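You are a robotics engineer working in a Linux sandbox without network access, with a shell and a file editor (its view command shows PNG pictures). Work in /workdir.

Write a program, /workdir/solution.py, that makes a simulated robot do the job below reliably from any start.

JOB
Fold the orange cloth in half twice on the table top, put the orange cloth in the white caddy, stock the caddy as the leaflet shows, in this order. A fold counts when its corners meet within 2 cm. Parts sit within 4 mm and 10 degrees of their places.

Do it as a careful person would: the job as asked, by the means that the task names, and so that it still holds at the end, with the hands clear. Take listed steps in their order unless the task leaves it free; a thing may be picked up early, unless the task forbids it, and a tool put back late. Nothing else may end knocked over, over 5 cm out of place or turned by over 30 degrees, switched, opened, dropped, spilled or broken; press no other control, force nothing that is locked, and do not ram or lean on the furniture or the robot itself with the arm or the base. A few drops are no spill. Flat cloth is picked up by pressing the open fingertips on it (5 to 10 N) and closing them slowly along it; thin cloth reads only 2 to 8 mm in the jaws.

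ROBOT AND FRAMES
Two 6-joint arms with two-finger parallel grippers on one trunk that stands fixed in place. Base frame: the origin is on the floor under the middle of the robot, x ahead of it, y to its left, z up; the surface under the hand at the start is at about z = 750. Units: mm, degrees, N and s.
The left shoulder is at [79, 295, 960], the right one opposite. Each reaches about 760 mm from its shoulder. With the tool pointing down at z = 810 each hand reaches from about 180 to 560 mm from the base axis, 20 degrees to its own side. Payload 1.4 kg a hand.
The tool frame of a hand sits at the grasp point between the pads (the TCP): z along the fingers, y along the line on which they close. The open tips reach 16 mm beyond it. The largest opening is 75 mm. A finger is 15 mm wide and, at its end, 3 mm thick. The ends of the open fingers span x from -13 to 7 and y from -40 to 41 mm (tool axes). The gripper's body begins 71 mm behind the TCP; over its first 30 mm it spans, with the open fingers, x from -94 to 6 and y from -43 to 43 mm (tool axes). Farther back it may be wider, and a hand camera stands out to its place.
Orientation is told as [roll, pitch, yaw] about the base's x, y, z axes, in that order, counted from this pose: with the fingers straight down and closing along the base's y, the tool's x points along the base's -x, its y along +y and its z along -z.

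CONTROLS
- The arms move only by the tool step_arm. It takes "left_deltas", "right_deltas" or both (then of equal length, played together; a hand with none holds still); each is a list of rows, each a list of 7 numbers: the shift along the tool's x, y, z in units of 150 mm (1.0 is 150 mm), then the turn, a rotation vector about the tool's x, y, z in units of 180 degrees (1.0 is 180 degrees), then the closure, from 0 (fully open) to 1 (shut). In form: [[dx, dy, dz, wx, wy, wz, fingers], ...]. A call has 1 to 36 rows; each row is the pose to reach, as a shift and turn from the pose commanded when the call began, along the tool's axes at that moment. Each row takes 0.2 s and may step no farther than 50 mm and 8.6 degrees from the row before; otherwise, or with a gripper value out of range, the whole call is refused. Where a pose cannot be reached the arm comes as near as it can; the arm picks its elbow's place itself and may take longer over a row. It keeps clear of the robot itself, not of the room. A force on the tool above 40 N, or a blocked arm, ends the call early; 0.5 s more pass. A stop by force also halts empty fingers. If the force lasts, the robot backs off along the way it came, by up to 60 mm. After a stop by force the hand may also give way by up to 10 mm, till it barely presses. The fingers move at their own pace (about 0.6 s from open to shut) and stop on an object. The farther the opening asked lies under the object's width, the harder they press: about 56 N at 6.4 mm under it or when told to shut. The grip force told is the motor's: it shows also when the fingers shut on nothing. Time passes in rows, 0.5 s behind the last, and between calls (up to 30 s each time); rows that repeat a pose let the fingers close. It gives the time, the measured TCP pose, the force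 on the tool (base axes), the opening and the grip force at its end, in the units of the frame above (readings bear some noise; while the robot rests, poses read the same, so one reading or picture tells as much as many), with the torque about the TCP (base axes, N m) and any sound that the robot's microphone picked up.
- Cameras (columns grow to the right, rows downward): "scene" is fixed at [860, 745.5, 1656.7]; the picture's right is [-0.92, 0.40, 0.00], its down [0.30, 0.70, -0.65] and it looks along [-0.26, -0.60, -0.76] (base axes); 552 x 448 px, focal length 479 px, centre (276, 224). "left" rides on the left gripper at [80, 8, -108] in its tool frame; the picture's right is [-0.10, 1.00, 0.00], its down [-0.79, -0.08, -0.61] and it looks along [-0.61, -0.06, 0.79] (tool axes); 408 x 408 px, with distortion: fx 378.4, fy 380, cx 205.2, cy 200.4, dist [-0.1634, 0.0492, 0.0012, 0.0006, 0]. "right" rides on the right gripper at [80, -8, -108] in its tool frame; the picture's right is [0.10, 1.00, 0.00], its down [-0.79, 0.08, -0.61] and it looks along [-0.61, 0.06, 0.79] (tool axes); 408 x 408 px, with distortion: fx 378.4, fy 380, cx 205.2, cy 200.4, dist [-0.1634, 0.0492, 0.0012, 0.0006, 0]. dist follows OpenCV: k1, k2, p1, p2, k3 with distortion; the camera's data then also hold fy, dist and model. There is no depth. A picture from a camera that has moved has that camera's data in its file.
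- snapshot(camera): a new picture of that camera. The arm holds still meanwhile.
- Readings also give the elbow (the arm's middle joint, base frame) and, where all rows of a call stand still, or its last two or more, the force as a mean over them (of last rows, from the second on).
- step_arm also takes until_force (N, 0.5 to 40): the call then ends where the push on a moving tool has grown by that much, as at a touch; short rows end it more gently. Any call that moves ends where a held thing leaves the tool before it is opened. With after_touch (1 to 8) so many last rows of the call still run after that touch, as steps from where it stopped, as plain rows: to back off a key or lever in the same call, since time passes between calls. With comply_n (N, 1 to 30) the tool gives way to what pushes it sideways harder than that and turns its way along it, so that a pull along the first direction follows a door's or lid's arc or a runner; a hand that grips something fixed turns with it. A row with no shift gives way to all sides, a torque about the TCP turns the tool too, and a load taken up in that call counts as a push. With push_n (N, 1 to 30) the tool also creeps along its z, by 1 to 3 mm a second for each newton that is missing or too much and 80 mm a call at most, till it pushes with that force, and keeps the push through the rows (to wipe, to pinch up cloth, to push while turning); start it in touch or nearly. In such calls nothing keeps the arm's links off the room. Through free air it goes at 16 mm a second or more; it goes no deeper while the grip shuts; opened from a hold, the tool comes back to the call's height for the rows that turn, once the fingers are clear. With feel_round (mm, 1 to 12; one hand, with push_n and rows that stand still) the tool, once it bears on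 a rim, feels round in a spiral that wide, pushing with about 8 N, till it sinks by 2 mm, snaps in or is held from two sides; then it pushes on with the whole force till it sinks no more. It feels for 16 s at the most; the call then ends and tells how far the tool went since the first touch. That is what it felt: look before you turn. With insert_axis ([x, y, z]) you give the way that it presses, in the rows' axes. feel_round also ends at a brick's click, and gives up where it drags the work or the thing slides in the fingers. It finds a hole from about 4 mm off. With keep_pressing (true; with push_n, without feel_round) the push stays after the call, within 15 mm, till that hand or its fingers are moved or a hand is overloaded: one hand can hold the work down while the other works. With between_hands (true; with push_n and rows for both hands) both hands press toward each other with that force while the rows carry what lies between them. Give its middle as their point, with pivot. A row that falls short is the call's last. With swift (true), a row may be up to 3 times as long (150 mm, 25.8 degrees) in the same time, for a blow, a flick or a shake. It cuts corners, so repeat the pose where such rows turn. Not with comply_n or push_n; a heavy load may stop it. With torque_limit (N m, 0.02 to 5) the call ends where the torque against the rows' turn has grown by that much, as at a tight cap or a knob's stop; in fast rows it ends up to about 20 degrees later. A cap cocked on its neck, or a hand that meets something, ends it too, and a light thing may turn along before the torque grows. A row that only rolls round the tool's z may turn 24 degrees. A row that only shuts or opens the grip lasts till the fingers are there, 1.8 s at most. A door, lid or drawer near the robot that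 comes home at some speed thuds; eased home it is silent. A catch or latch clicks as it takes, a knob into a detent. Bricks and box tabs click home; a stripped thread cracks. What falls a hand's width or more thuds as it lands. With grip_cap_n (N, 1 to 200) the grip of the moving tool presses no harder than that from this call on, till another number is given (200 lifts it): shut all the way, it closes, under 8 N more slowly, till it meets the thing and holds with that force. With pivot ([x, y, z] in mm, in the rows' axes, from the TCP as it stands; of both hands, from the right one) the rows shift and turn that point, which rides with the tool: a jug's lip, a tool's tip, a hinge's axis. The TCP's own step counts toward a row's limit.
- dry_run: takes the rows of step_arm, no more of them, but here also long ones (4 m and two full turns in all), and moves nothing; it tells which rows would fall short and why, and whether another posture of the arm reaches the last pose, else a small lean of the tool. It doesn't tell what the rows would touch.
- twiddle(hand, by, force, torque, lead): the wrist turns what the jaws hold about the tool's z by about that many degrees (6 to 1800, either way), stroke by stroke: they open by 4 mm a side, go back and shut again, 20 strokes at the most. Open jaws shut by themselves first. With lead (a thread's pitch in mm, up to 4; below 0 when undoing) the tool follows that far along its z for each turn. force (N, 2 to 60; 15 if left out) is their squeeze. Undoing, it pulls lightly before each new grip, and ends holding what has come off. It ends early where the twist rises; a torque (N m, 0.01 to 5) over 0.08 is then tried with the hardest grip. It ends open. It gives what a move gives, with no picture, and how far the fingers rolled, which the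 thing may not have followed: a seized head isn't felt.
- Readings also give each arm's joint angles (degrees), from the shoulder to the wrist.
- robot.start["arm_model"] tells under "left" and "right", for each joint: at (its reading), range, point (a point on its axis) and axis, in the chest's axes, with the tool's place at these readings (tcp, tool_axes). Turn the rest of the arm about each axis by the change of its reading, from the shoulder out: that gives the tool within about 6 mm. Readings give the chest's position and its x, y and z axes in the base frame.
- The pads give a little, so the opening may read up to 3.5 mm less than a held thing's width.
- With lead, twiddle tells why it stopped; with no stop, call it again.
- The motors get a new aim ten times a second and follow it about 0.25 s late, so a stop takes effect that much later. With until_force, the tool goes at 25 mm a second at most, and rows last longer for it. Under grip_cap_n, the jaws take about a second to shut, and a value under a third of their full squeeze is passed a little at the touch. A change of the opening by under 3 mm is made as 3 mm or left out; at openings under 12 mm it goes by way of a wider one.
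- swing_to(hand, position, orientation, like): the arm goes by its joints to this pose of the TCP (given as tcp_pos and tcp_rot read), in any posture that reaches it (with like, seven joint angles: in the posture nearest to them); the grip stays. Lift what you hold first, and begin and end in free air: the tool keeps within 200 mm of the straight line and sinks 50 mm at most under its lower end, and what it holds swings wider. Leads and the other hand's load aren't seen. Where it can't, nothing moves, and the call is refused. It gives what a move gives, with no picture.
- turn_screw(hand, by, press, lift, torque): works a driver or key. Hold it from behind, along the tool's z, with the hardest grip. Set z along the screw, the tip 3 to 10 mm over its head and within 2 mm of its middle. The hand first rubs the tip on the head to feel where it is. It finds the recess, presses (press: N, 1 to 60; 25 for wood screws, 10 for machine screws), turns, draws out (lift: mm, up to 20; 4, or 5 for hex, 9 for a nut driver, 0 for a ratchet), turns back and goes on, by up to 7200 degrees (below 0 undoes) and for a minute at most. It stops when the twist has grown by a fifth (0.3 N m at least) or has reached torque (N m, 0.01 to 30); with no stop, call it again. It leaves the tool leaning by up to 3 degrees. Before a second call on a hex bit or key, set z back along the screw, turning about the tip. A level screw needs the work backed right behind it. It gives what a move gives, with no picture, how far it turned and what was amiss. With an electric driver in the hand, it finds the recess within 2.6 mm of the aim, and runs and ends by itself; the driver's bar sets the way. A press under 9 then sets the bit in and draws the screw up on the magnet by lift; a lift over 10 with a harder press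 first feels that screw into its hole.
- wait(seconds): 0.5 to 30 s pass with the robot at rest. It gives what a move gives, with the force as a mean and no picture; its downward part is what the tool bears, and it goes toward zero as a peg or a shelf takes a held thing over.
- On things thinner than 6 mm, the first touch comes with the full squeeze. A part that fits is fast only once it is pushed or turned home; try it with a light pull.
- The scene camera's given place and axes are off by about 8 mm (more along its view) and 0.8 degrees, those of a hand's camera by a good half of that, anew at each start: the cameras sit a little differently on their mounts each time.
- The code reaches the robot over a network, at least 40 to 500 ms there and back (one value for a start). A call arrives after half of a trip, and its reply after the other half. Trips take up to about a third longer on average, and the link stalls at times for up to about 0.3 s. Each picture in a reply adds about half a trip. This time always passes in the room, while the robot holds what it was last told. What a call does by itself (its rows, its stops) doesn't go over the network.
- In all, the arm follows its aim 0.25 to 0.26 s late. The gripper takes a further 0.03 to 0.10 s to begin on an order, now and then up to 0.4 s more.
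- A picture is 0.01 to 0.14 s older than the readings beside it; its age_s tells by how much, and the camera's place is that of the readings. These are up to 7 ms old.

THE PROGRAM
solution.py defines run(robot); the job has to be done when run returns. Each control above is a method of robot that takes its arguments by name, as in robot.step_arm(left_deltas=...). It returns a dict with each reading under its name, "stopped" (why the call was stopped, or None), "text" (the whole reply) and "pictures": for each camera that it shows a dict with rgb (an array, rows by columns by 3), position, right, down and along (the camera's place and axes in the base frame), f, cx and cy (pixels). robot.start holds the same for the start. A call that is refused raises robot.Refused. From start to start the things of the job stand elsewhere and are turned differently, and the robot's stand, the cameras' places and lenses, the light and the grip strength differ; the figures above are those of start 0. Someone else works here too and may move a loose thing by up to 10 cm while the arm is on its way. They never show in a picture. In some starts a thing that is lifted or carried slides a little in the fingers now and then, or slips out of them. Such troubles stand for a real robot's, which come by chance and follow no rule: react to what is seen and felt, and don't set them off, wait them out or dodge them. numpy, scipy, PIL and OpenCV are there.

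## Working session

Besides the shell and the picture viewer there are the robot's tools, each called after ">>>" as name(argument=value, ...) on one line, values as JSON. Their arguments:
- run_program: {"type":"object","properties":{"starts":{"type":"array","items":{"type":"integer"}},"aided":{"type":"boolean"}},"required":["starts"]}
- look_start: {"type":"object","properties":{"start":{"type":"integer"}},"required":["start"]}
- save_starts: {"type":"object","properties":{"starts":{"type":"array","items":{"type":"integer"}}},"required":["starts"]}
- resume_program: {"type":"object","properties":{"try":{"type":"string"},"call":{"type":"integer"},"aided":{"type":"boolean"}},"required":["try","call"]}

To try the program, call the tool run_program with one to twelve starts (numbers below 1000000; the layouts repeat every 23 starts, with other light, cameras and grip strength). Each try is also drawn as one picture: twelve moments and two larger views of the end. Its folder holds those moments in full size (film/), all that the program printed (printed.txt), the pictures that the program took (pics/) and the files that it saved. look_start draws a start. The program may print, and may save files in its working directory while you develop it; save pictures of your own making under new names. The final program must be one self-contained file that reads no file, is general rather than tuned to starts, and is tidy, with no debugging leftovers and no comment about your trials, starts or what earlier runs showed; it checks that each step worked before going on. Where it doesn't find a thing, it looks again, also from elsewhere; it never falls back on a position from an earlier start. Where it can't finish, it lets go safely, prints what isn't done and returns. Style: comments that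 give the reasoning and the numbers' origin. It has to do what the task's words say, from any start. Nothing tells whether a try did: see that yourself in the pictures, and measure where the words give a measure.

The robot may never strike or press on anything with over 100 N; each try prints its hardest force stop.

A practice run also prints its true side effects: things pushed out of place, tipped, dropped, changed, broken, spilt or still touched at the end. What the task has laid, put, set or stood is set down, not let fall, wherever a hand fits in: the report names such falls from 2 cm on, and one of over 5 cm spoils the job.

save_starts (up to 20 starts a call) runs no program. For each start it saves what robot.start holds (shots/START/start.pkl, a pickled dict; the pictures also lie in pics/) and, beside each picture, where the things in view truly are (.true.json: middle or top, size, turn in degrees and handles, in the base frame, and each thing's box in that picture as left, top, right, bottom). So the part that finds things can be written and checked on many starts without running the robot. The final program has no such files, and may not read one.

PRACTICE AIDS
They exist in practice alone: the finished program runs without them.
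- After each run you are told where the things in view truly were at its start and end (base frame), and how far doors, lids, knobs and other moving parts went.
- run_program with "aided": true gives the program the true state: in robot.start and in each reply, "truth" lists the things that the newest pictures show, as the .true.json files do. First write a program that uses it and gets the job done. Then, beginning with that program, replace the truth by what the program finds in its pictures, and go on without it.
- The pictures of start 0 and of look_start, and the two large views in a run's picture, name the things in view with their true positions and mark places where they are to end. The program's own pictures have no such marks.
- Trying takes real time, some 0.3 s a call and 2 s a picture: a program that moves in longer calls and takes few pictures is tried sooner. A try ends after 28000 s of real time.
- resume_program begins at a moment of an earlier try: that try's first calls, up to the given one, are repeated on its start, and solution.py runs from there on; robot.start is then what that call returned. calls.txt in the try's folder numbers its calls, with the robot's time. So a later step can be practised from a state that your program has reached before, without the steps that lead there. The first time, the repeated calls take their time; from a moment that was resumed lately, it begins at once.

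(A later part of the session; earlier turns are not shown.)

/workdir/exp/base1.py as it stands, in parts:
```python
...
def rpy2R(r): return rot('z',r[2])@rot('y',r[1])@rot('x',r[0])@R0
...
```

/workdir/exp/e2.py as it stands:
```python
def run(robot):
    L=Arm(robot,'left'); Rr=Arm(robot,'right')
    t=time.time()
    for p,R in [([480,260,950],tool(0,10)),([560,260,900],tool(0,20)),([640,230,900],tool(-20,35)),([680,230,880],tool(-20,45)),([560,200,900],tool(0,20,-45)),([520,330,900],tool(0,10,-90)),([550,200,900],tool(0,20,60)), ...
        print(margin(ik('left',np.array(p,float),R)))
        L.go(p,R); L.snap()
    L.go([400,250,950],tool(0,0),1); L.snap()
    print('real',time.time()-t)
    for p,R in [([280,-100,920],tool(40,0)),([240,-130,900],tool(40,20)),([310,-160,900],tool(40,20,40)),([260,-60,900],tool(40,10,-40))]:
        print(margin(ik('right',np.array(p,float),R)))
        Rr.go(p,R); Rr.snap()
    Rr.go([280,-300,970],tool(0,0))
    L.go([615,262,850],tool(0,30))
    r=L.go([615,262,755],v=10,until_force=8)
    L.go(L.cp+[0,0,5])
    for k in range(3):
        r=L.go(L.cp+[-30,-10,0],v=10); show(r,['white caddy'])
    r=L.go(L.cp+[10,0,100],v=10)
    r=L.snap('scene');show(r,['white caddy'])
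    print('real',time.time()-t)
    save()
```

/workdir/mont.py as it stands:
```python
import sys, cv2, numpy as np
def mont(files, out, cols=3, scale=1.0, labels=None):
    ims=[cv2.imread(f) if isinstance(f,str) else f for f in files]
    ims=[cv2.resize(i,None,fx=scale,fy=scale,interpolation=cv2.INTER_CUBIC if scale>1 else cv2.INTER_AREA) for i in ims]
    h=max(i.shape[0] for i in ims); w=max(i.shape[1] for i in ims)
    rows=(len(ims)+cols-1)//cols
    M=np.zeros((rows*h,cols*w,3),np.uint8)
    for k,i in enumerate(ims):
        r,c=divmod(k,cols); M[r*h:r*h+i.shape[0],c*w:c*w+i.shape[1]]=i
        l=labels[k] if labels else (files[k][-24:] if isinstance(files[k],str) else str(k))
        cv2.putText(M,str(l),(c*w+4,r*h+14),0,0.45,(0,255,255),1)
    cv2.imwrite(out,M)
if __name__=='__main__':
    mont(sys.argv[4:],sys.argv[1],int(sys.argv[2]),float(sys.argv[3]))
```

>>> run_program(starts=[0], aided=true)

```text
start 0: the program crashed; ended at 2 s after 2 calls; force stops 0; side effects: none; picture: runs/005_start0/film.png
truly, at the start (base frame, mm): orange cloth middle [488.0, 83.0, 754.0], its own corners [[494.0, 257.0, 754.0], [314.0, 86.0, 753.0], [494.0, -81.0, 753.0], [648.0, 70.0, 753.0]], 97% lying open; white caddy top [723.0, 281.0, 754.0], turned -135.0 degrees; sealed blue spray middle [315.0, 48.0, 814.0], turned -55.0 degrees; small refill bottle middle [352.0, -32.0, 800.0], turned -54.0 degrees; small water bottle middle [290.0, -35.0, 800.0], turned -44.0 degrees; orange funnel middle [390.0, -91.0, 787.0], turned -54.0 degrees; neck brush middle [336.0, -130.0, 812.0], turned -54.0 degrees; kit board middle [329.0, -55.0, 769.0], turned -144.0 degrees; wiping cloth middle [429.0, -272.0, 760.0], its own corners [[439.0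, -219.0, 753.0], [548.0, -248.0, 753.0], [481.0, -316.0, 760.0], [297.0, -264.0, 767.0]], 65% lying open; sponge middle [580.0, -99.0, 766.0]; label middle [635.0, -262.0, 751.0], turned -45.0 degrees; small funnel middle [665.0, -7.0, 784.0], turned -45.0 degrees; label middle [659.0, -238.0, 751.0], turned -45.0 degrees; bottle carton lid middle [569.0, -457.0, 878.0], turned to -0.0 degrees (shut 0.0, open 150.0); label backing card middle [665.0, -268.0, 750.0], turned -45.0 degrees; black spray button middle [740.0, -101.0, 863.0], slid to -0.0 (shut 0.0, open 6.0)
truly, at the end (base frame, mm): orange cloth middle [488.0, 83.0, 754.0], its own corners [[494.0, 257.0, 754.0], [314.0, 86.0, 753.0], [494.0, -81.0, 753.0], [648.0, 70.0, 753.0]], 97% lying open; white caddy top [723.0, 281.0, 754.0], turned -135.0 degrees; sealed blue spray middle [315.0, 48.0, 814.0], turned -55.0 degrees; small refill bottle middle [352.0, -32.0, 800.0], turned -54.0 degrees; small water bottle middle [290.0, -35.0, 800.0], turned -44.0 degrees; orange funnel middle [390.0, -91.0, 787.0], turned -54.0 degrees; neck brush middle [336.0, -130.0, 812.0], turned -54.0 degrees; kit board middle [329.0, -55.0, 769.0], turned -144.0 degrees; wiping cloth middle [429.0, -272.0, 760.0], its own corners [[439.0, -219.0, 753.0], [548.0, -248.0, 753.0], [481.0, -316.0, 760.0], [297.0, -264.0, 767.0]], 65% lying open; sponge middle [580.0, -99.0, 766.0]; white caddy middle [743.0, 261.0, 768.0], turned -135.0 degrees; small funnel middle [665.0, -7.0, 784.0], turned -45.0 degrees; label middle [635.0, -262.0, 751.0], turned -45.0 degrees; label middle [659.0, -238.0, 751.0], turned -45.0 degrees; bottle carton lid middle [569.0, -457.0, 878.0], turned to -0.0 degrees (shut 0.0, open 150.0);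 label backing card middle [665.0, -268.0, 750.0], turned -45.0 degrees
truly, parts that move: bottle carton lid turns from 0 (shut) to 150 (open) degrees: -0 at the start, -0 to -0 on the way, -0 at the end; black spray button slides from 0 (shut) to 6 (open) mm: -0 at the start, -0 to -0 on the way, -0 at the end
17.52922686170932
go l [480. 260. 950.] e [-7.1 -3.2  0.5] r [-0.4  0.2  0.7] dq [-0.3 -1.6  2.4 -0.6  0.2 -1.1] F [-2.   0.2 -0.7] gap 75.0 t 1.5  
Traceback (most recent call last):
  File "solution.py", line 69, in run
    L.go(p,R); L.snap()
               ~~~~~~^^
  File "solution.py", line 57, in snap
    r=s.robot.snapshot(camera=cam or s.side); s.take(r); LOG.append((cam or s.side,dict(r))); return r
                                              ~~~~~~^^^
  File "solution.py", line 39, in take
    s.r=r; s.p=np.array(r[s.side+'_tcp_pos'],float); s.R=rpy2R(r[s.side+'_tcp_rot']); s.f=np.array(r[s.side+'_wrist_force']); s.gap=r[s.side+'_finger_gap']; s.q=joints(s.side,r[s.side+'_joint angles'])
                        ~^^^^^^^^^^^^^^^^^^^
KeyError: 'left_tcp_pos'
```

```bash
cd /workdir; d=$(ls -d runs/*|tail -1); ls $d $d/pics; cat $d/printed.txt; python3 mont.py tmp/a.png 5 1 $(ls $d/pics/*png | grep -v 000_ | grep -v scene)
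```

```text
runs/005_start0:
calls.txt
film
film.png
pics
printed.txt
solution.py

runs/005_start0/pics:
000_left.json
000_left.png
000_right.json
000_right.png
000_scene.json
000_scene.png
002_left.json
002_left.png
17.52922686170932
go l [480. 260. 950.] e [-7.1 -3.2  0.5] r [-0.4  0.2  0.7] dq [-0.3 -1.6  2.4 -0.6  0.2 -1.1] F [-2.   0.2 -0.7] gap 75.0 t 1.5  
Traceback (most recent call last):
  File "solution.py", line 69, in run
    L.go(p,R); L.snap()
               ~~~~~~^^
  File "solution.py", line 57, in snap
    r=s.robot.snapshot(camera=cam or s.side); s.take(r); LOG.append((cam or s.side,dict(r))); return r
                                              ~~~~~~^^^
  File "solution.py", line 39, in take
    s.r=r; s.p=np.array(r[s.side+'_tcp_pos'],float); s.R=rpy2R(r[s.side+'_tcp_rot']); s.f=np.array(r[s.side+'_wrist_force']); s.gap=r[s.side+'_finger_gap']; s.q=joints(s.side,r[s.side+'_joint angles'])
                        ~^^^^^^^^^^^^^^^^^^^
KeyError: 'left_tcp_pos'
```

View /workdir/tmp/a.png

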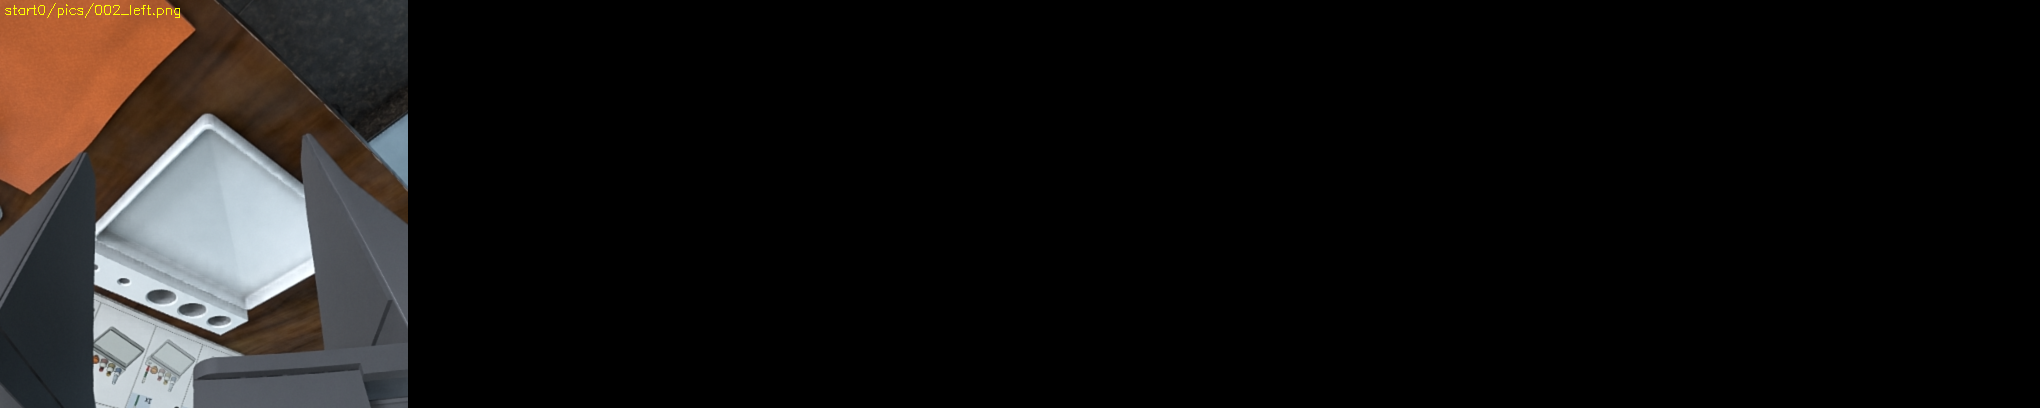

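```bash
cd /workdir; sed -i "s/r=s.robot.snapshot(camera=cam or s.side); s.take(r); LOG.append((cam or s.side,dict(r))); return r/r=s.robot.snapshot(camera=cam or s.side); LOG.append((cam or s.side,dict(r),dict(s.r))); return r/" exp/base1.py; cat exp/base1.py exp/e2.py > solution.py
```

```text
(no output)
```

>>> run_program(starts=[0], aided=true)

```text
start 0: the program ran to its end; ended at 60 s after 39 calls; force stops 0; side effects: none; picture: runs/006_start0/film.png
truly, at the start (base frame, mm): orange cloth middle [488.0, 83.0, 754.0], its own corners [[494.0, 257.0, 754.0], [314.0, 86.0, 753.0], [494.0, -81.0, 753.0], [648.0, 70.0, 753.0]], 97% lying open; white caddy top [723.0, 281.0, 754.0], turned -135.0 degrees; sealed blue spray middle [315.0, 48.0, 814.0], turned -55.0 degrees; small refill bottle middle [352.0, -32.0, 800.0], turned -54.0 degrees; small water bottle middle [290.0, -35.0, 800.0], turned -44.0 degrees; orange funnel middle [390.0, -91.0, 787.0], turned -54.0 degrees; neck brush middle [336.0, -130.0, 812.0], turned -54.0 degrees; kit board middle [329.0, -55.0, 769.0], turned -144.0 degrees; wiping cloth middle [429.0, -272.0, 760.0], its own corners [[439.0, -219.0, 753.0], [548.0, -248.0, 753.0], [481.0, -316.0, 760.0], [297.0, -264.0, 767.0]], 65% lying open; sponge middle [580.0, -99.0, 766.0]; label middle [635.0, -262.0, 751.0], turned -45.0 degrees; small funnel middle [665.0, -7.0, 784.0], turned -45.0 degrees; label middle [659.0, -238.0, 751.0], turned -45.0 degrees; bottle carton lid middle [569.0, -457.0, 878.0], turned to -0.0 degrees (shut 0.0, open 150.0); label backing card middle [665.0, -268.0, 750.0], turned -45.0 degrees; black spray button middle [740.0, -101.0, 863.0], slid to -0.0 (shut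 0.0, open 6.0)
truly, at the end (base frame, mm): orange cloth middle [488.0, 83.0, 754.0], its own corners [[494.0, 257.0, 754.0], [314.0, 86.0, 753.0], [494.0, -81.0, 753.0], [648.0, 70.0, 753.0]], 97% lying open; white caddy top [723.0, 281.0, 754.0], turned -135.0 degrees; small refill bottle middle [352.0, -32.0, 800.0], turned -54.0 degrees; small water bottle middle [290.0, -35.0, 800.0], turned -44.0 degrees; orange funnel middle [390.0, -91.0, 787.0], turned -54.0 degrees; neck brush middle [336.0, -130.0, 812.0], turned -54.0 degrees; white caddy middle [743.0, 261.0, 768.0], turned -135.0 degrees; wiping cloth middle [429.0, -272.0, 760.0], its own corners [[439.0, -219.0, 753.0], [548.0, -248.0, 753.0], [481.0, -316.0, 760.0], [297.0, -264.0, 767.0]], 65% lying open; small funnel middle [665.0, -7.0, 784.0], turned -45.0 degrees; kit board middle [329.0, -55.0, 769.0], turned -144.0 degrees; bottle carton lid middle [569.0, -457.0, 878.0], turned to -0.0 degrees (shut 0.0, open 150.0); black spray button middle [740.0, -101.0, 863.0], slid to -0.0 (shut 0.0, open 6.0); sponge middle [580.0, -99.0, 766.0]; sprayer middle [740.0, -101.0, 806.0], turned -5.0 degrees; bottle carton middle [576.0, -449.0, 814.0], turned -45.0 degrees; spray bottle middle [740.0, -101.0, 798.0], turned -5.0 degrees
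truly, parts that move: bottle carton lid turns from 0 (shut) to 150 (open) degrees: -0 at the start, -0 to -0 on the way, -0 at the end; black spray button slides from 0 (shut) to 6 (open) mm: -0 at the start, -0 to -0 on the way, -0 at the end
go r [ 280. -100.  920.] e [-0.6 -1.7  1.7] r [-0.6  0.6 -2.4] dq [-0.4  0.3 -0.6  1.2  0.1  2. ] F [0.7 0.2 0. ] gap 75.0 t 32.4  
41.684480466361805
go r [ 240. -130.  900.] e [-4.3 -4.4  1.4] r [-1.3  1.9  0.2] dq [-0.3  0.6 -1.1  2.9 -0.4 -0.3] F [ 1.1  0.6 -0.4] gap 75.0 t 34.4  
46.01208789101457
go r [ 310. -160.  900.] e [-8.3 -4.7 -3.5] r [-0.5  1.4 -2.7] dq [ 0.1 -0.4  0.9  0.9  0.5  2.9] F [-1.4 -0.9  0.2] gap 75.0 t 36.9  
39.82832035485329
go r [260. -60. 900.] e [ 0.4 -6.5 -1.3] r [-0.3 -1.   2.4] dq [-0.5 -1.1  1.5 -1.1  0.3 -3. ] F [-0.9 -2.2  0. ] gap 75.0 t 40.8  
go r [ 280. -300.  970.] e [ 3.1  6.  -5.4] r [ 0.4 -0.8 -2.5] dq [ 0.6  0.   1.2 -1.9 -0.4  3.1] F [ 0.2 -0.8 -1.9] gap 75.0 t 43.5  
go l [615. 262. 850.] e [88.4 23.5 56.3] r [-11.1 -18.2  -0.4] dq [  6.    5.7 -14.3 -10.1  12.1  -1.9] F [-3.7 -0.3 -0.6] gap 0.0 t 45.8  
go l [615. 262. 755.] e [125.8   7.2  70.7] r [-11.1 -20.2  -0.8] dq [  4.3  14.3 -34.5  -0.6  11.   -2.9] F [-4.   0.9  0.9] gap 0.0 t 50.4  
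go l [615. 262. 760.] e [126.3   7.1  66.1] r [-11.1 -20.2  -0.8] dq [  4.3  15.2 -34.9  -1.   11.   -2.9] F [0.1 1.6 0.8] gap 0.0 t 51.5  
go l [585. 252. 760.] e [119.5   7.1  33.5] r [-11.1 -16.9  -0.5] dq [  4.6  13.2 -25.2  -5.5  11.1  -2.2] F [ 4.   0.1 -0.9] gap 0.0 t 53.1  
    {'name': 'white caddy', 'top': [723.0, 281.0, 754.0], 'yaw': -135.0}
    {'name': 'white caddy', 'centre': [743.0, 261.0, 768.0], 'yaw': -135.0, 'tilt': 0, 'foot_top_z': [750.0, 786.0]}
go l [555. 242. 760.] e [119.9   6.5  24. ] r [-11.  -16.5  -0.4] dq [  5.   12.2 -20.9  -8.9  10.9  -1.6] F [ 3.7 -0.2 -0.9] gap 0.0 t 54.8  
    {'name': 'white caddy', 'top': [723.0, 281.0, 754.0], 'yaw': -135.0}
    {'name': 'white caddy', 'centre': [743.0, 261.0, 768.0], 'yaw': -135.0, 'tilt': 0, 'foot_top_z': [750.0, 786.0]}
go l [525. 232. 760.] e [125.8   7.9  23.3] r [-10.8 -17.9  -0.5] dq [  5.7  11.7 -18.4 -12.4  10.6  -0.8] F [ 2.4  0.5 -1.1] gap 0.0 t 56.6  
    {'name': 'white caddy', 'top': [723.0, 281.0, 754.0], 'yaw': -135.0}
    {'name': 'white caddy', 'centre': [743.0, 261.0, 768.0], 'yaw': -135.0, 'tilt': 0, 'foot_top_z': [750.0, 786.0]}
go l [535. 232. 860.] e [99.6 19.6 21.7] r [-11.1 -19.3   0.3] dq [  6.7   6.5  -5.3 -21.5  11.   -1. ] F [ 2.9 -0.4 -0.6] gap 0.0 t 59.7  
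    {'name': 'white caddy', 'top': [723.0, 281.0, 754.0], 'yaw': -135.0}
    {'name': 'white caddy', 'centre': [743.0, 261.0, 768.0], 'yaw': -135.0, 'tilt': 0, 'foot_top_z': [750.0, 786.0]}
real 130.16969275474548
```

```bash
cd /workdir; d=$(ls -d runs/*|tail -1); ls $d; cat $d/printed.txt; python3 mont.py tmp/a.png 5 1 $(ls $d/pics/*png | grep -v 000_ | grep -v scene)
```

```text
calls.txt
film
film.png
log.pkl
pics
printed.txt
solution.py
17.52922686170932
go l [480. 260. 950.] e [-8.9 -2.1  0.2] r [-0.4  0.4  0.7] dq [-0.2 -1.9  3.1 -0.8  0.2 -1. ] F [-2.4  0.2 -0.8] gap 75.0 t 1.5  
32.54594904594189
go l [560. 260. 900.] e [-9.3 -3.1  3.7] r [-0.5  1.1  0. ] dq [-0.3 -1.4  1.5  0.9  0.4 -0.5] F [-3.2 -0.2 -0.6] gap 75.0 t 3.6  
24.70473104701309
go l [640. 230. 900.] e [-9.6  5.6  5.5] r [0.5 1.4 2.3] dq [ 0.1 -1.8  1.5  1.5 -1.5 -1.6] F [-3.9 -0.1 -1.1] gap 75.0 t 5.8  
30.350421806971163
go l [680. 230. 880.] e [-7.3  0.2 11. ] r [1.1 1.3 0.1] dq [-0.3 -1.3 -1.   3.6 -0.9  0.4] F [-0.1  0.2  0.6] gap 75.0 t 7.6  
31.723594326609692
go l [560. 200. 900.] e [  6.8  -5.7 -11.9] r [-2.  -0.1  0.7] dq [ 0.2  2.  -0.9 -1.6  1.5 -1.1] F [ 2.5 -1.   0.2] gap 75.0 t 10.3  
29.831697036153685
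go l [520. 330. 900.] e [ 0.9 -1.5 -9.7] r [0.1 0.9 3. ] dq [-0.3  2.1 -1.3  0.1 -0.7 -3.4] F [ 2.6 -0.7 -0.5] gap 75.0 t 13.0  
39.394085629917925
go l [550. 200. 900.] e [ -3.    1.1 -11.4] r [ 0.5  2.2 -2.9] dq [ 0.3  2.2 -1.5  1.5  0.7  3. ] F [2.5 0.3 0.3] gap 75.0 t 18.8  
54.582254764915234
go l [ 600.  230. 1020.] e [ -5.7   0.  -25.2] r [-0.3  4.4  2.5] dq [-0.4  1.3  1.5  0.7 -2.  -2.4] F [ 1.   0.5 -1.9] gap 75.0 t 22.9  
-99
go l [430. 100. 980.] e [78.1 34.3 17.8] r [-14.  -24.6  -1.1] dq None F [-4.4  0.8 -3.1] gap 75.0 t 25.6  left hand out of reach, approached as far as the arm can: row 7 (row 7: joint 4 at its end (1 is at the shoulder); short by 7.0 mm and 3.0 degrees)
11.871981780786797
go l [430. 100. 900.] e [65.5 37.5  2.4] r [ -7.7 -12.8  -0.3] dq [  8.1  -5.6   8.3 -17.4   2.8   8.2] F [ 3.  -0.5 -0.4] gap 75.0 t 27.5  
go l [400. 250. 950.] e [ 74.8  38.5 -31.3] r [ -9.5 -18.2  -0.8] dq [  9.7  -0.4   7.7 -25.3  10.2   9. ] F [3.1 0.8 1.7] gap 0.0 t 29.8  
real 65.99062418937683
23.87028947695262
go r [ 280. -100.  920.] e [-0.6 -1.7  1.7] r [-0.6  0.6 -2.4] dq [-0.4  0.3 -0.6  1.2  0.1  2. ] F [0.7 0.2 0. ] gap 75.0 t 32.4  
41.684480466361805
go r [ 240. -130.  900.] e [-4.3 -4.4  1.4] r [-1.3  1.9  0.2] dq [-0.3  0.6 -1.1  2.9 -0.4 -0.3] F [ 1.1  0.6 -0.4] gap 75.0 t 34.4  
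46.01208789101457
go r [ 310. -160.  900.] e [-8.3 -4.7 -3.5] r [-0.5  1.4 -2.7] dq [ 0.1 -0.4  0.9  0.9  0.5  2.9] F [-1.4 -0.9  0.2] gap 75.0 t 36.9  
39.82832035485329
go r [260. -60. 900.] e [ 0.4 -6.5 -1.3] r [-0.3 -1.   2.4] dq [-0.5 -1.1  1.5 -1.1  0.3 -3. ] F [-0.9 -2.2  0. ] gap 75.0 t 40.8  
go r [ 280. -300.  970.] e [ 3.1  6.  -5.4] r [ 0.4 -0.8 -2.5] dq [ 0.6  0.   1.2 -1.9 -0.4  3.1] F [ 0.2 -0.8 -1.9] gap 75.0 t 43.5  
go l [615. 262. 850.] e [88.4 23.5 56.3] r [-11.1 -18.2  -0.4] dq [  6.    5.7 -14.3 -10.1  12.1  -1.9] F [-3.7 -0.3 -0.6] gap 0.0 t 45.8  
go l [615. 262. 755.] e [125.8   7.2  70.7] r [-11.1 -20.2  -0.8] dq [  4.3  14.3 -34.5  -0.6  11.   -2.9] F [-4.   0.9  0.9] gap 0.0 t 50.4  
go l [615. 262. 760.] e [126.3   7.1  66.1] r [-11.1 -20.2  -0.8] dq [  4.3  15.2 -34.9  -1.   11.   -2.9] F [0.1 1.6 0.8] gap 0.0 t 51.5  
go l [585. 252. 760.] e [119.5   7.1  33.5] r [-11.1 -16.9  -0.5] dq [  4.6  13.2 -25.2  -5.5  11.1  -2.2] F [ 4.   0.1 -0.9] gap 0.0 t 53.1  
    {'name': 'white caddy', 'top': [723.0, 281.0, 754.0], 'yaw': -135.0}
    {'name': 'white caddy', 'centre': [743.0, 261.0, 768.0], 'yaw': -135.0, 'tilt': 0, 'foot_top_z': [750.0, 786.0]}
go l [555. 242. 760.] e [119.9   6.5  24. ] r [-11.  -16.5  -0.4] dq [  5.   12.2 -20.9  -8.9  10.9  -1.6] F [ 3.7 -0.2 -0.9] gap 0.0 t 54.8  
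    {'name': 'white caddy', 'top': [723.0, 281.0, 754.0], 'yaw': -135.0}
    {'name': 'white caddy', 'centre': [743.0, 261.0, 768.0], 'yaw': -135.0, 'tilt': 0, 'foot_top_z': [750.0, 786.0]}
go l [525. 232. 760.] e [125.8   7.9  23.3] r [-10.8 -17.9  -0.5] dq [  5.7  11.7 -18.4 -12.4  10.6  -0.8] F [ 2.4  0.5 -1.1] gap 0.0 t 56.6  
    {'name': 'white caddy', 'top': [723.0, 281.0, 754.0], 'yaw': -135.0}
    {'name': 'white caddy', 'centre': [743.0, 261.0, 768.0], 'yaw': -135.0, 'tilt': 0, 'foot_top_z': [750.0, 786.0]}
go l [535. 232. 860.] e [99.6 19.6 21.7] r [-11.1 -19.3   0.3] dq [  6.7   6.5  -5.3 -21.5  11.   -1. ] F [ 2.9 -0.4 -0.6] gap 0.0 t 59.7  
    {'name': 'white caddy', 'top': [723.0, 281.0, 754.0], 'yaw': -135.0}
    {'name': 'white caddy', 'centre': [743.0, 261.0, 768.0], 'yaw': -135.0, 'tilt': 0, 'foot_top_z': [750.0, 786.0]}
real 130.16969275474548
```

View /workdir/tmp/a.png

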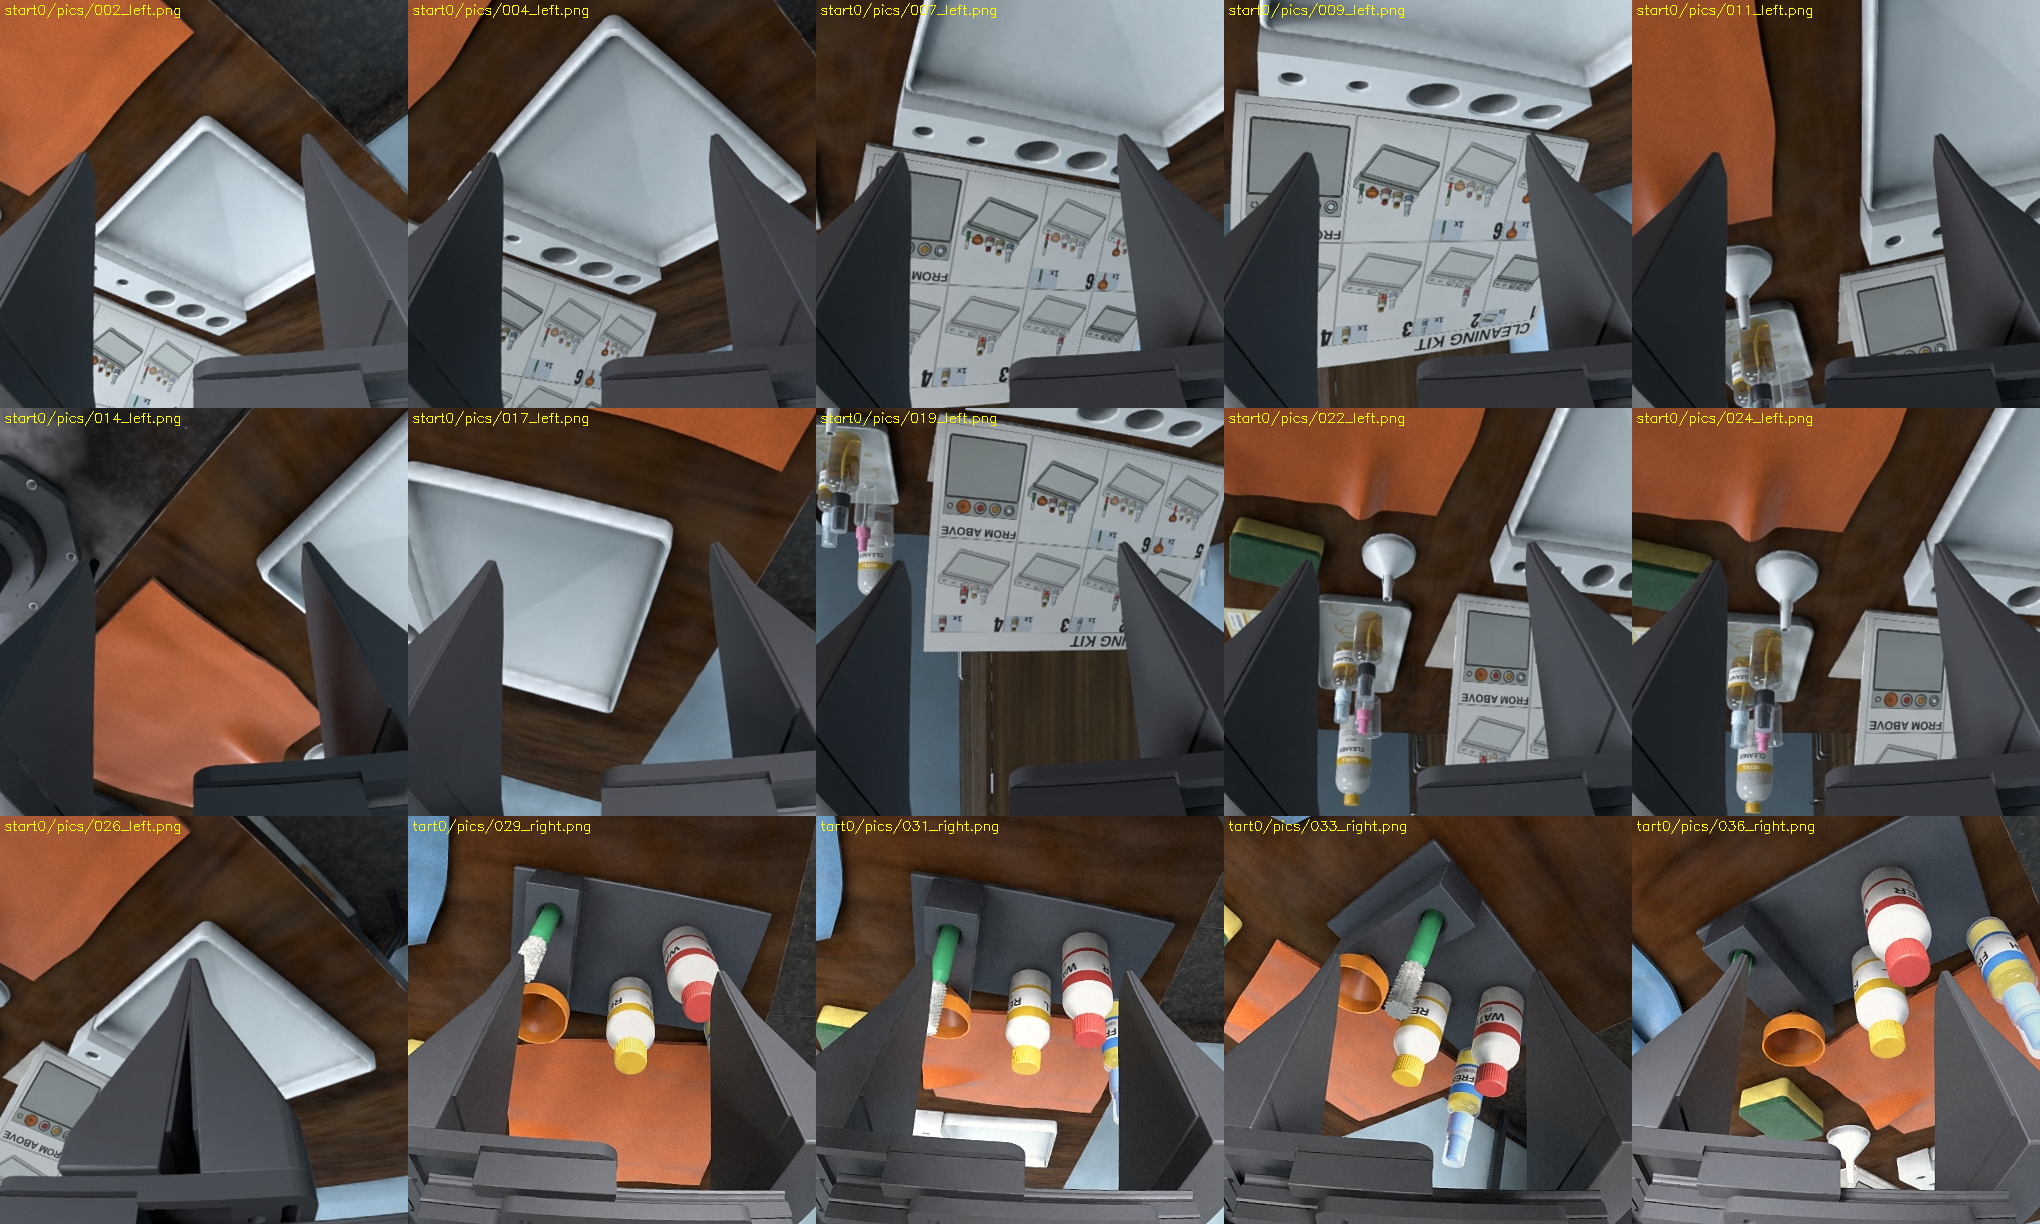

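```bash
cd /workdir; python3 - <<'E'
from mont import *
d='runs/006_start0/pics/'
mont([d+f for f in ['004_left.png','009_left.png','031_right.png','036_right.png']],'tmp/a.png',2,2.2)
E
```

```text
(no output)
```

View /workdir/tmp/a.png

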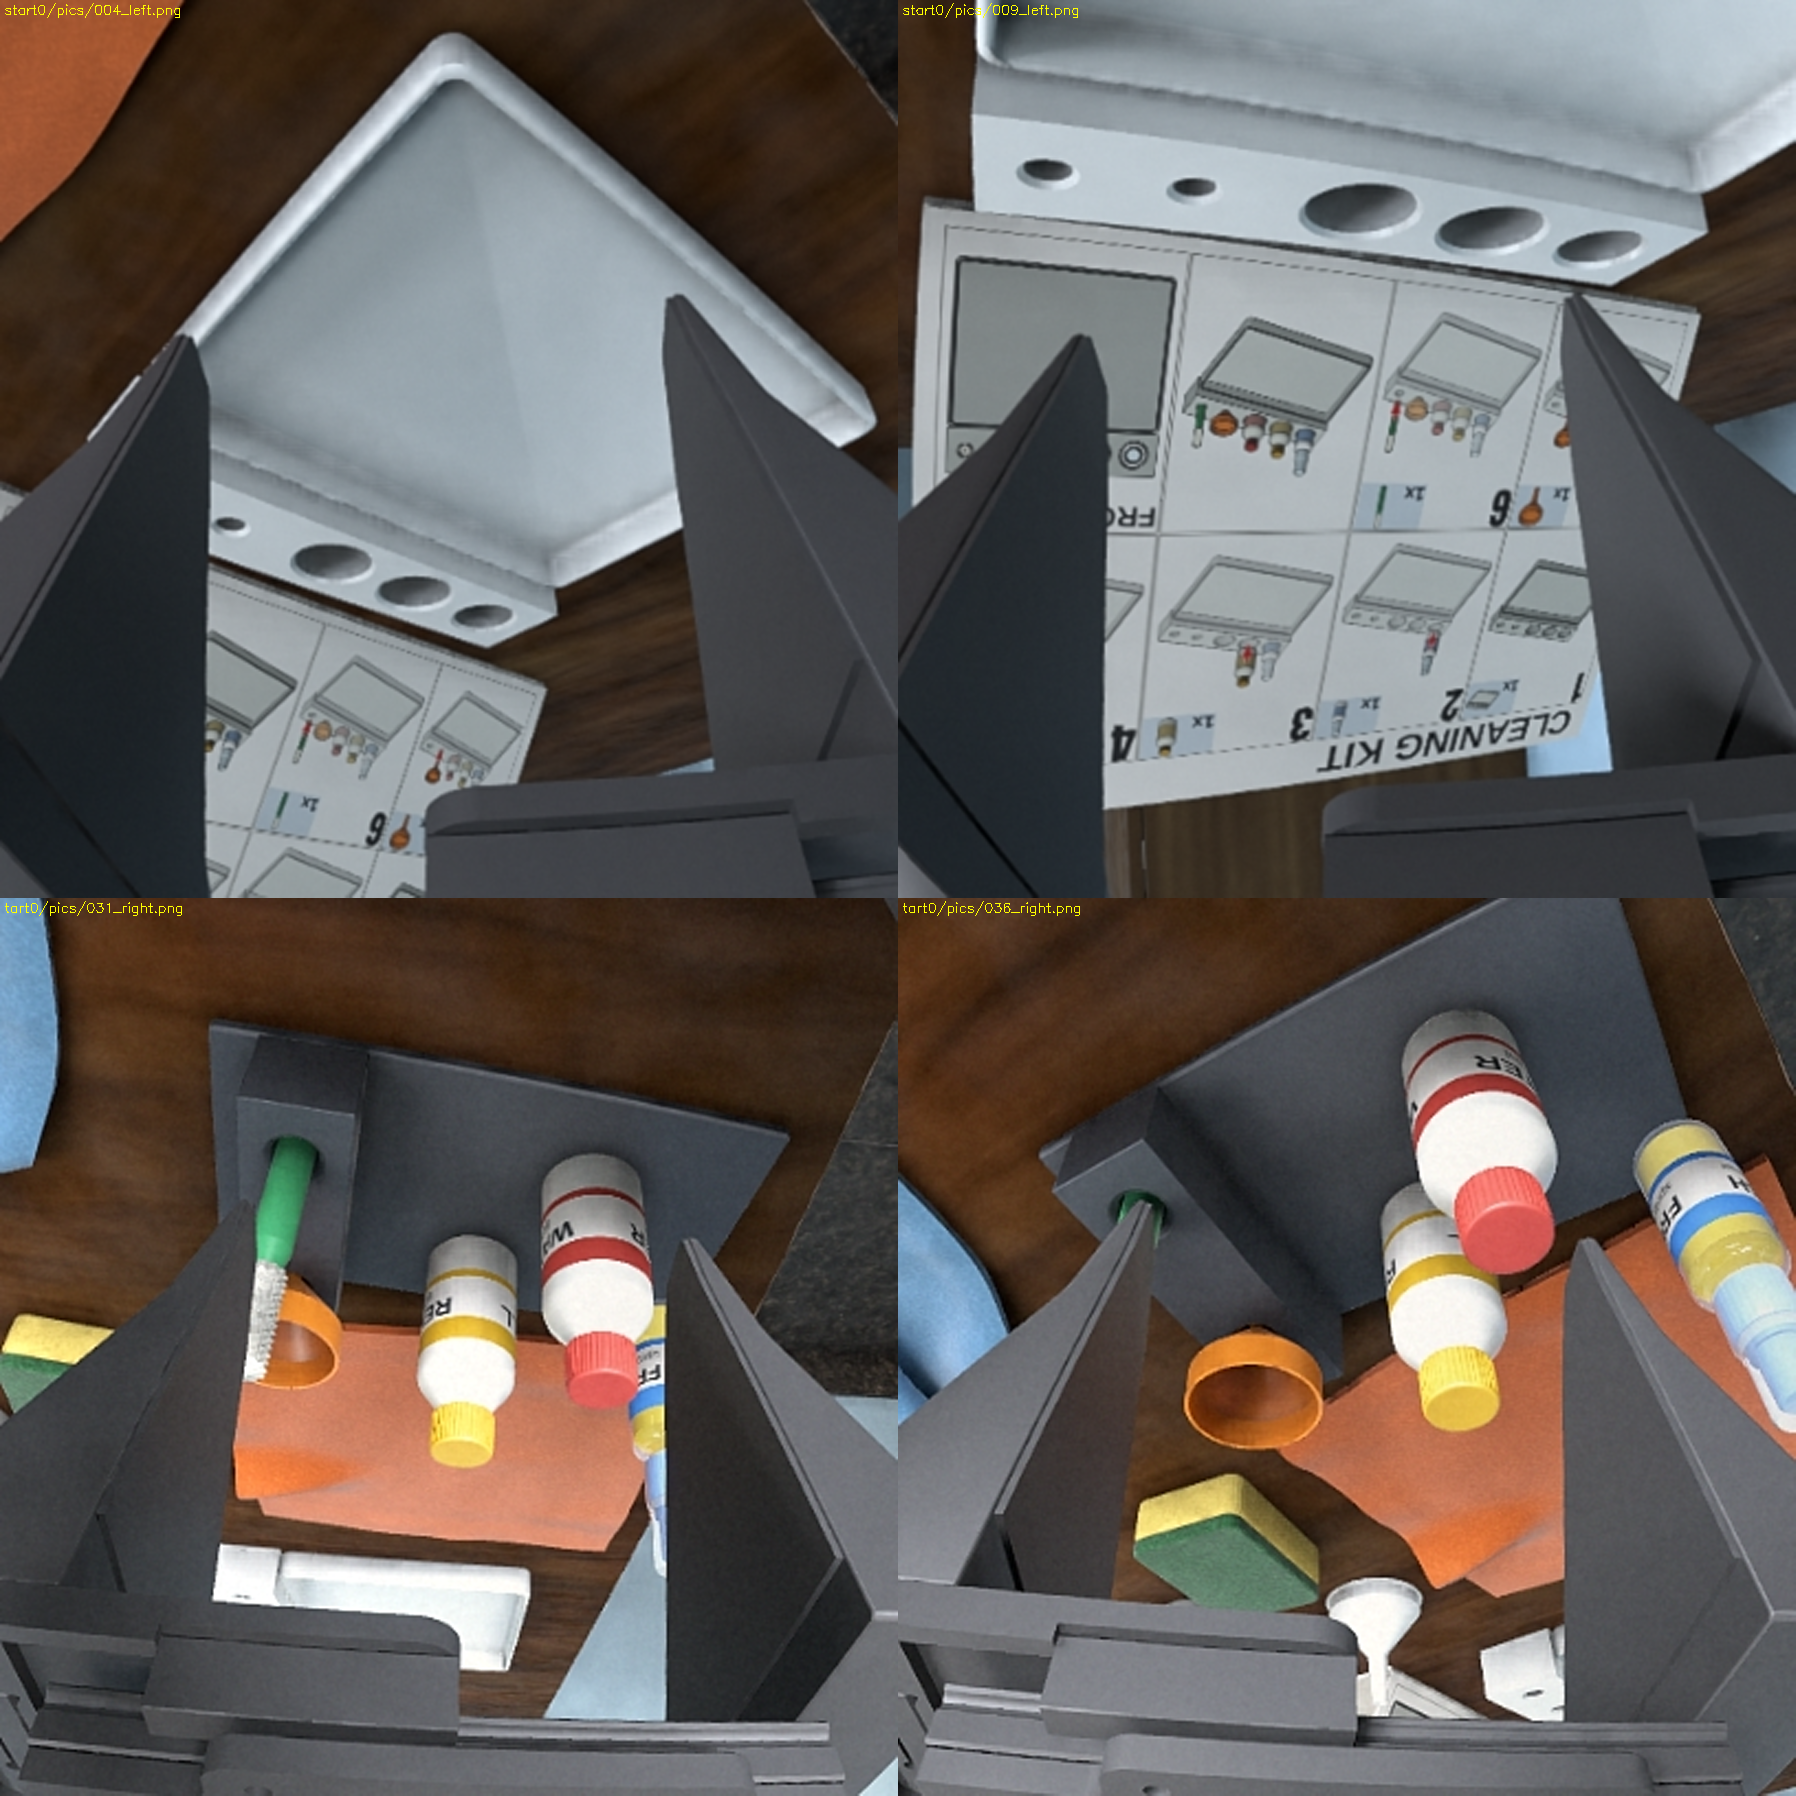

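```bash
cd /workdir; python3 - <<'E'
exec(open('/workdir/exp/base1.py').read())
from mont import *
ims=[];lab=[]
for s in range(23):
    d=pickle.load(open(f'/workdir/shots/{s}/start.pkl','rb'))
    for side in('left','right'):
        p=np.array(d[side+'_tcp_pos']);R=rpy2R(d[side+'_tcp_rot']);c=d['pictures'][side]
        if s<8: print(s,side,R.T@(c['position']-p),(R.T@c['along']).round(2).tolist(),(R.T@c['right']).round(2).tolist(),c['f'],c.get('fy'),c['cx'],c['cy'],c.get('dist',np.zeros(1)).tolist(),c['rgb'].shape)
        im=c['rgb'][:,:,::-1].copy()
        Rc=np.array([c['right'],c['down'],c['along']])
        P=np.array([[x,y,z] for x,z in((7,16),(-13,16),(0,0)) for y in(-37.5,37.5)],float)@R.T+p
        uv=cv2.projectPoints((P-c['position'])@Rc.T,np.zeros(3),np.zeros(3),np.array([[c['f'],0,c['cx']],[0,c['fy'],c['cy']],[0,0,1]]),c['dist'])[0][:,0]
        for k,u in enumerate(uv): cv2.circle(im,tuple(int(round(x)) for x in u),2,[(0,255,0),(0,0,255),(255,0,255)][k//2],-1)
        if 1<=s<=10: ims.append(im);lab.append(f'{s}{side}')
mont(ims,'tmp/a.png',5,0.9,lab)
E
```

```text
0 left [  79.7    7.4 -108. ] [-0.61, -0.06, 0.79] [-0.1, 1.0, -0.0] 378.4 380.0 205.2 200.4 [-0.1634, 0.0492, 0.0012, 0.0006, 0.0] (408, 408, 3)
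0 right [  80.5   -7.1 -107.2] [-0.61, 0.06, 0.79] [0.1, 1.0, -0.0] 378.4 380.0 205.2 200.4 [-0.1634, 0.0492, 0.0012, 0.0006, 0.0] (408, 408, 3)
1 left [  80.5    7.9 -107.5] [-0.61, -0.06, 0.79] [-0.1, 1.0, -0.0] 378.4 380.0 205.2 200.4 [-0.1634, 0.0492, 0.0012, 0.0006, 0.0] (408, 408, 3)
1 right [  78.4   -7.8 -107. ] [-0.61, 0.06, 0.79] [0.1, 1.0, 0.0] 378.4 380.0 205.2 200.4 [-0.1634, 0.0492, 0.0012, 0.0006, 0.0] (408, 408, 3)
2 left [  80.6    7.8 -107.6] [-0.61, -0.06, 0.79] [-0.1, 1.0, 0.0] 378.4 380.0 205.2 200.4 [-0.1634, 0.0492, 0.0012, 0.0006, 0.0] (408, 408, 3)
2 right [  78.9   -7.4 -107. ] [-0.61, 0.06, 0.79] [0.1, 1.0, -0.0] 378.4 380.0 205.2 200.4 [-0.1634, 0.0492, 0.0012, 0.0006, 0.0] (408, 408, 3)
3 left [  79.5    8.  -108.1] [-0.61, -0.06, 0.79] [-0.1, 1.0, -0.0] 378.4 380.0 205.2 200.4 [-0.1634, 0.0492, 0.0012, 0.0006, 0.0] (408, 408, 3)
3 right [  80.3   -8.6 -107.3] [-0.61, 0.06, 0.79] [0.1, 1.0, -0.0] 378.4 380.0 205.2 200.4 [-0.1634, 0.0492, 0.0012, 0.0006, 0.0] (408, 408, 3)
4 left [  80.1    7.5 -107.9] [-0.61, -0.06, 0.79] [-0.1, 1.0, -0.0] 378.4 380.0 205.2 200.4 [-0.1634, 0.0492, 0.0012, 0.0006, 0.0] (408, 408, 3)
4 right [  79.7   -7.  -107.1] [-0.61, 0.06, 0.79] [0.1, 1.0, 0.0] 378.4 380.0 205.2 200.4 [-0.1634, 0.0492, 0.0012, 0.0006, 0.0] (408, 408, 3)
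5 left [  80.4    8.2 -107.6] [-0.61, -0.06, 0.79] [-0.1, 1.0, -0.0] 378.4 380.0 205.2 200.4 [-0.1634, 0.0492, 0.0012, 0.0006, 0.0] (408, 408, 3)
5 right [  78.7   -8.5 -106.6] [-0.61, 0.06, 0.79] [0.1, 1.0, -0.0] 378.4 380.0 205.2 200.4 [-0.1634, 0.0492, 0.0012, 0.0006, 0.0] (408, 408, 3)
6 left [  80.4    7.7 -107.7] [-0.61, -0.06, 0.79] [-0.1, 1.0, -0.0] 378.4 380.0 205.2 200.4 [-0.1634, 0.0492, 0.0012, 0.0006, 0.0] (408, 408, 3)
6 right [  78.9   -7.1 -107.2] [-0.61, 0.06, 0.79] [0.1, 1.0, -0.0] 378.4 380.0 205.2 200.4 [-0.1634, 0.0492, 0.0012, 0.0006, 0.0] (408, 408, 3)
7 left [  79.7    7.1 -107.2] [-0.61, -0.06, 0.79] [-0.1, 1.0, 0.0] 378.4 380.0 205.2 200.4 [-0.1634, 0.0492, 0.0012, 0.0006, 0.0] (408, 408, 3)
7 right [  80.2   -6.6 -106.9] [-0.61, 0.06, 0.79] [0.1, 1.0, 0.0] 378.4 380.0 205.2 200.4 [-0.1634, 0.0492, 0.0012, 0.0006, 0.0] (408, 408, 3)
```

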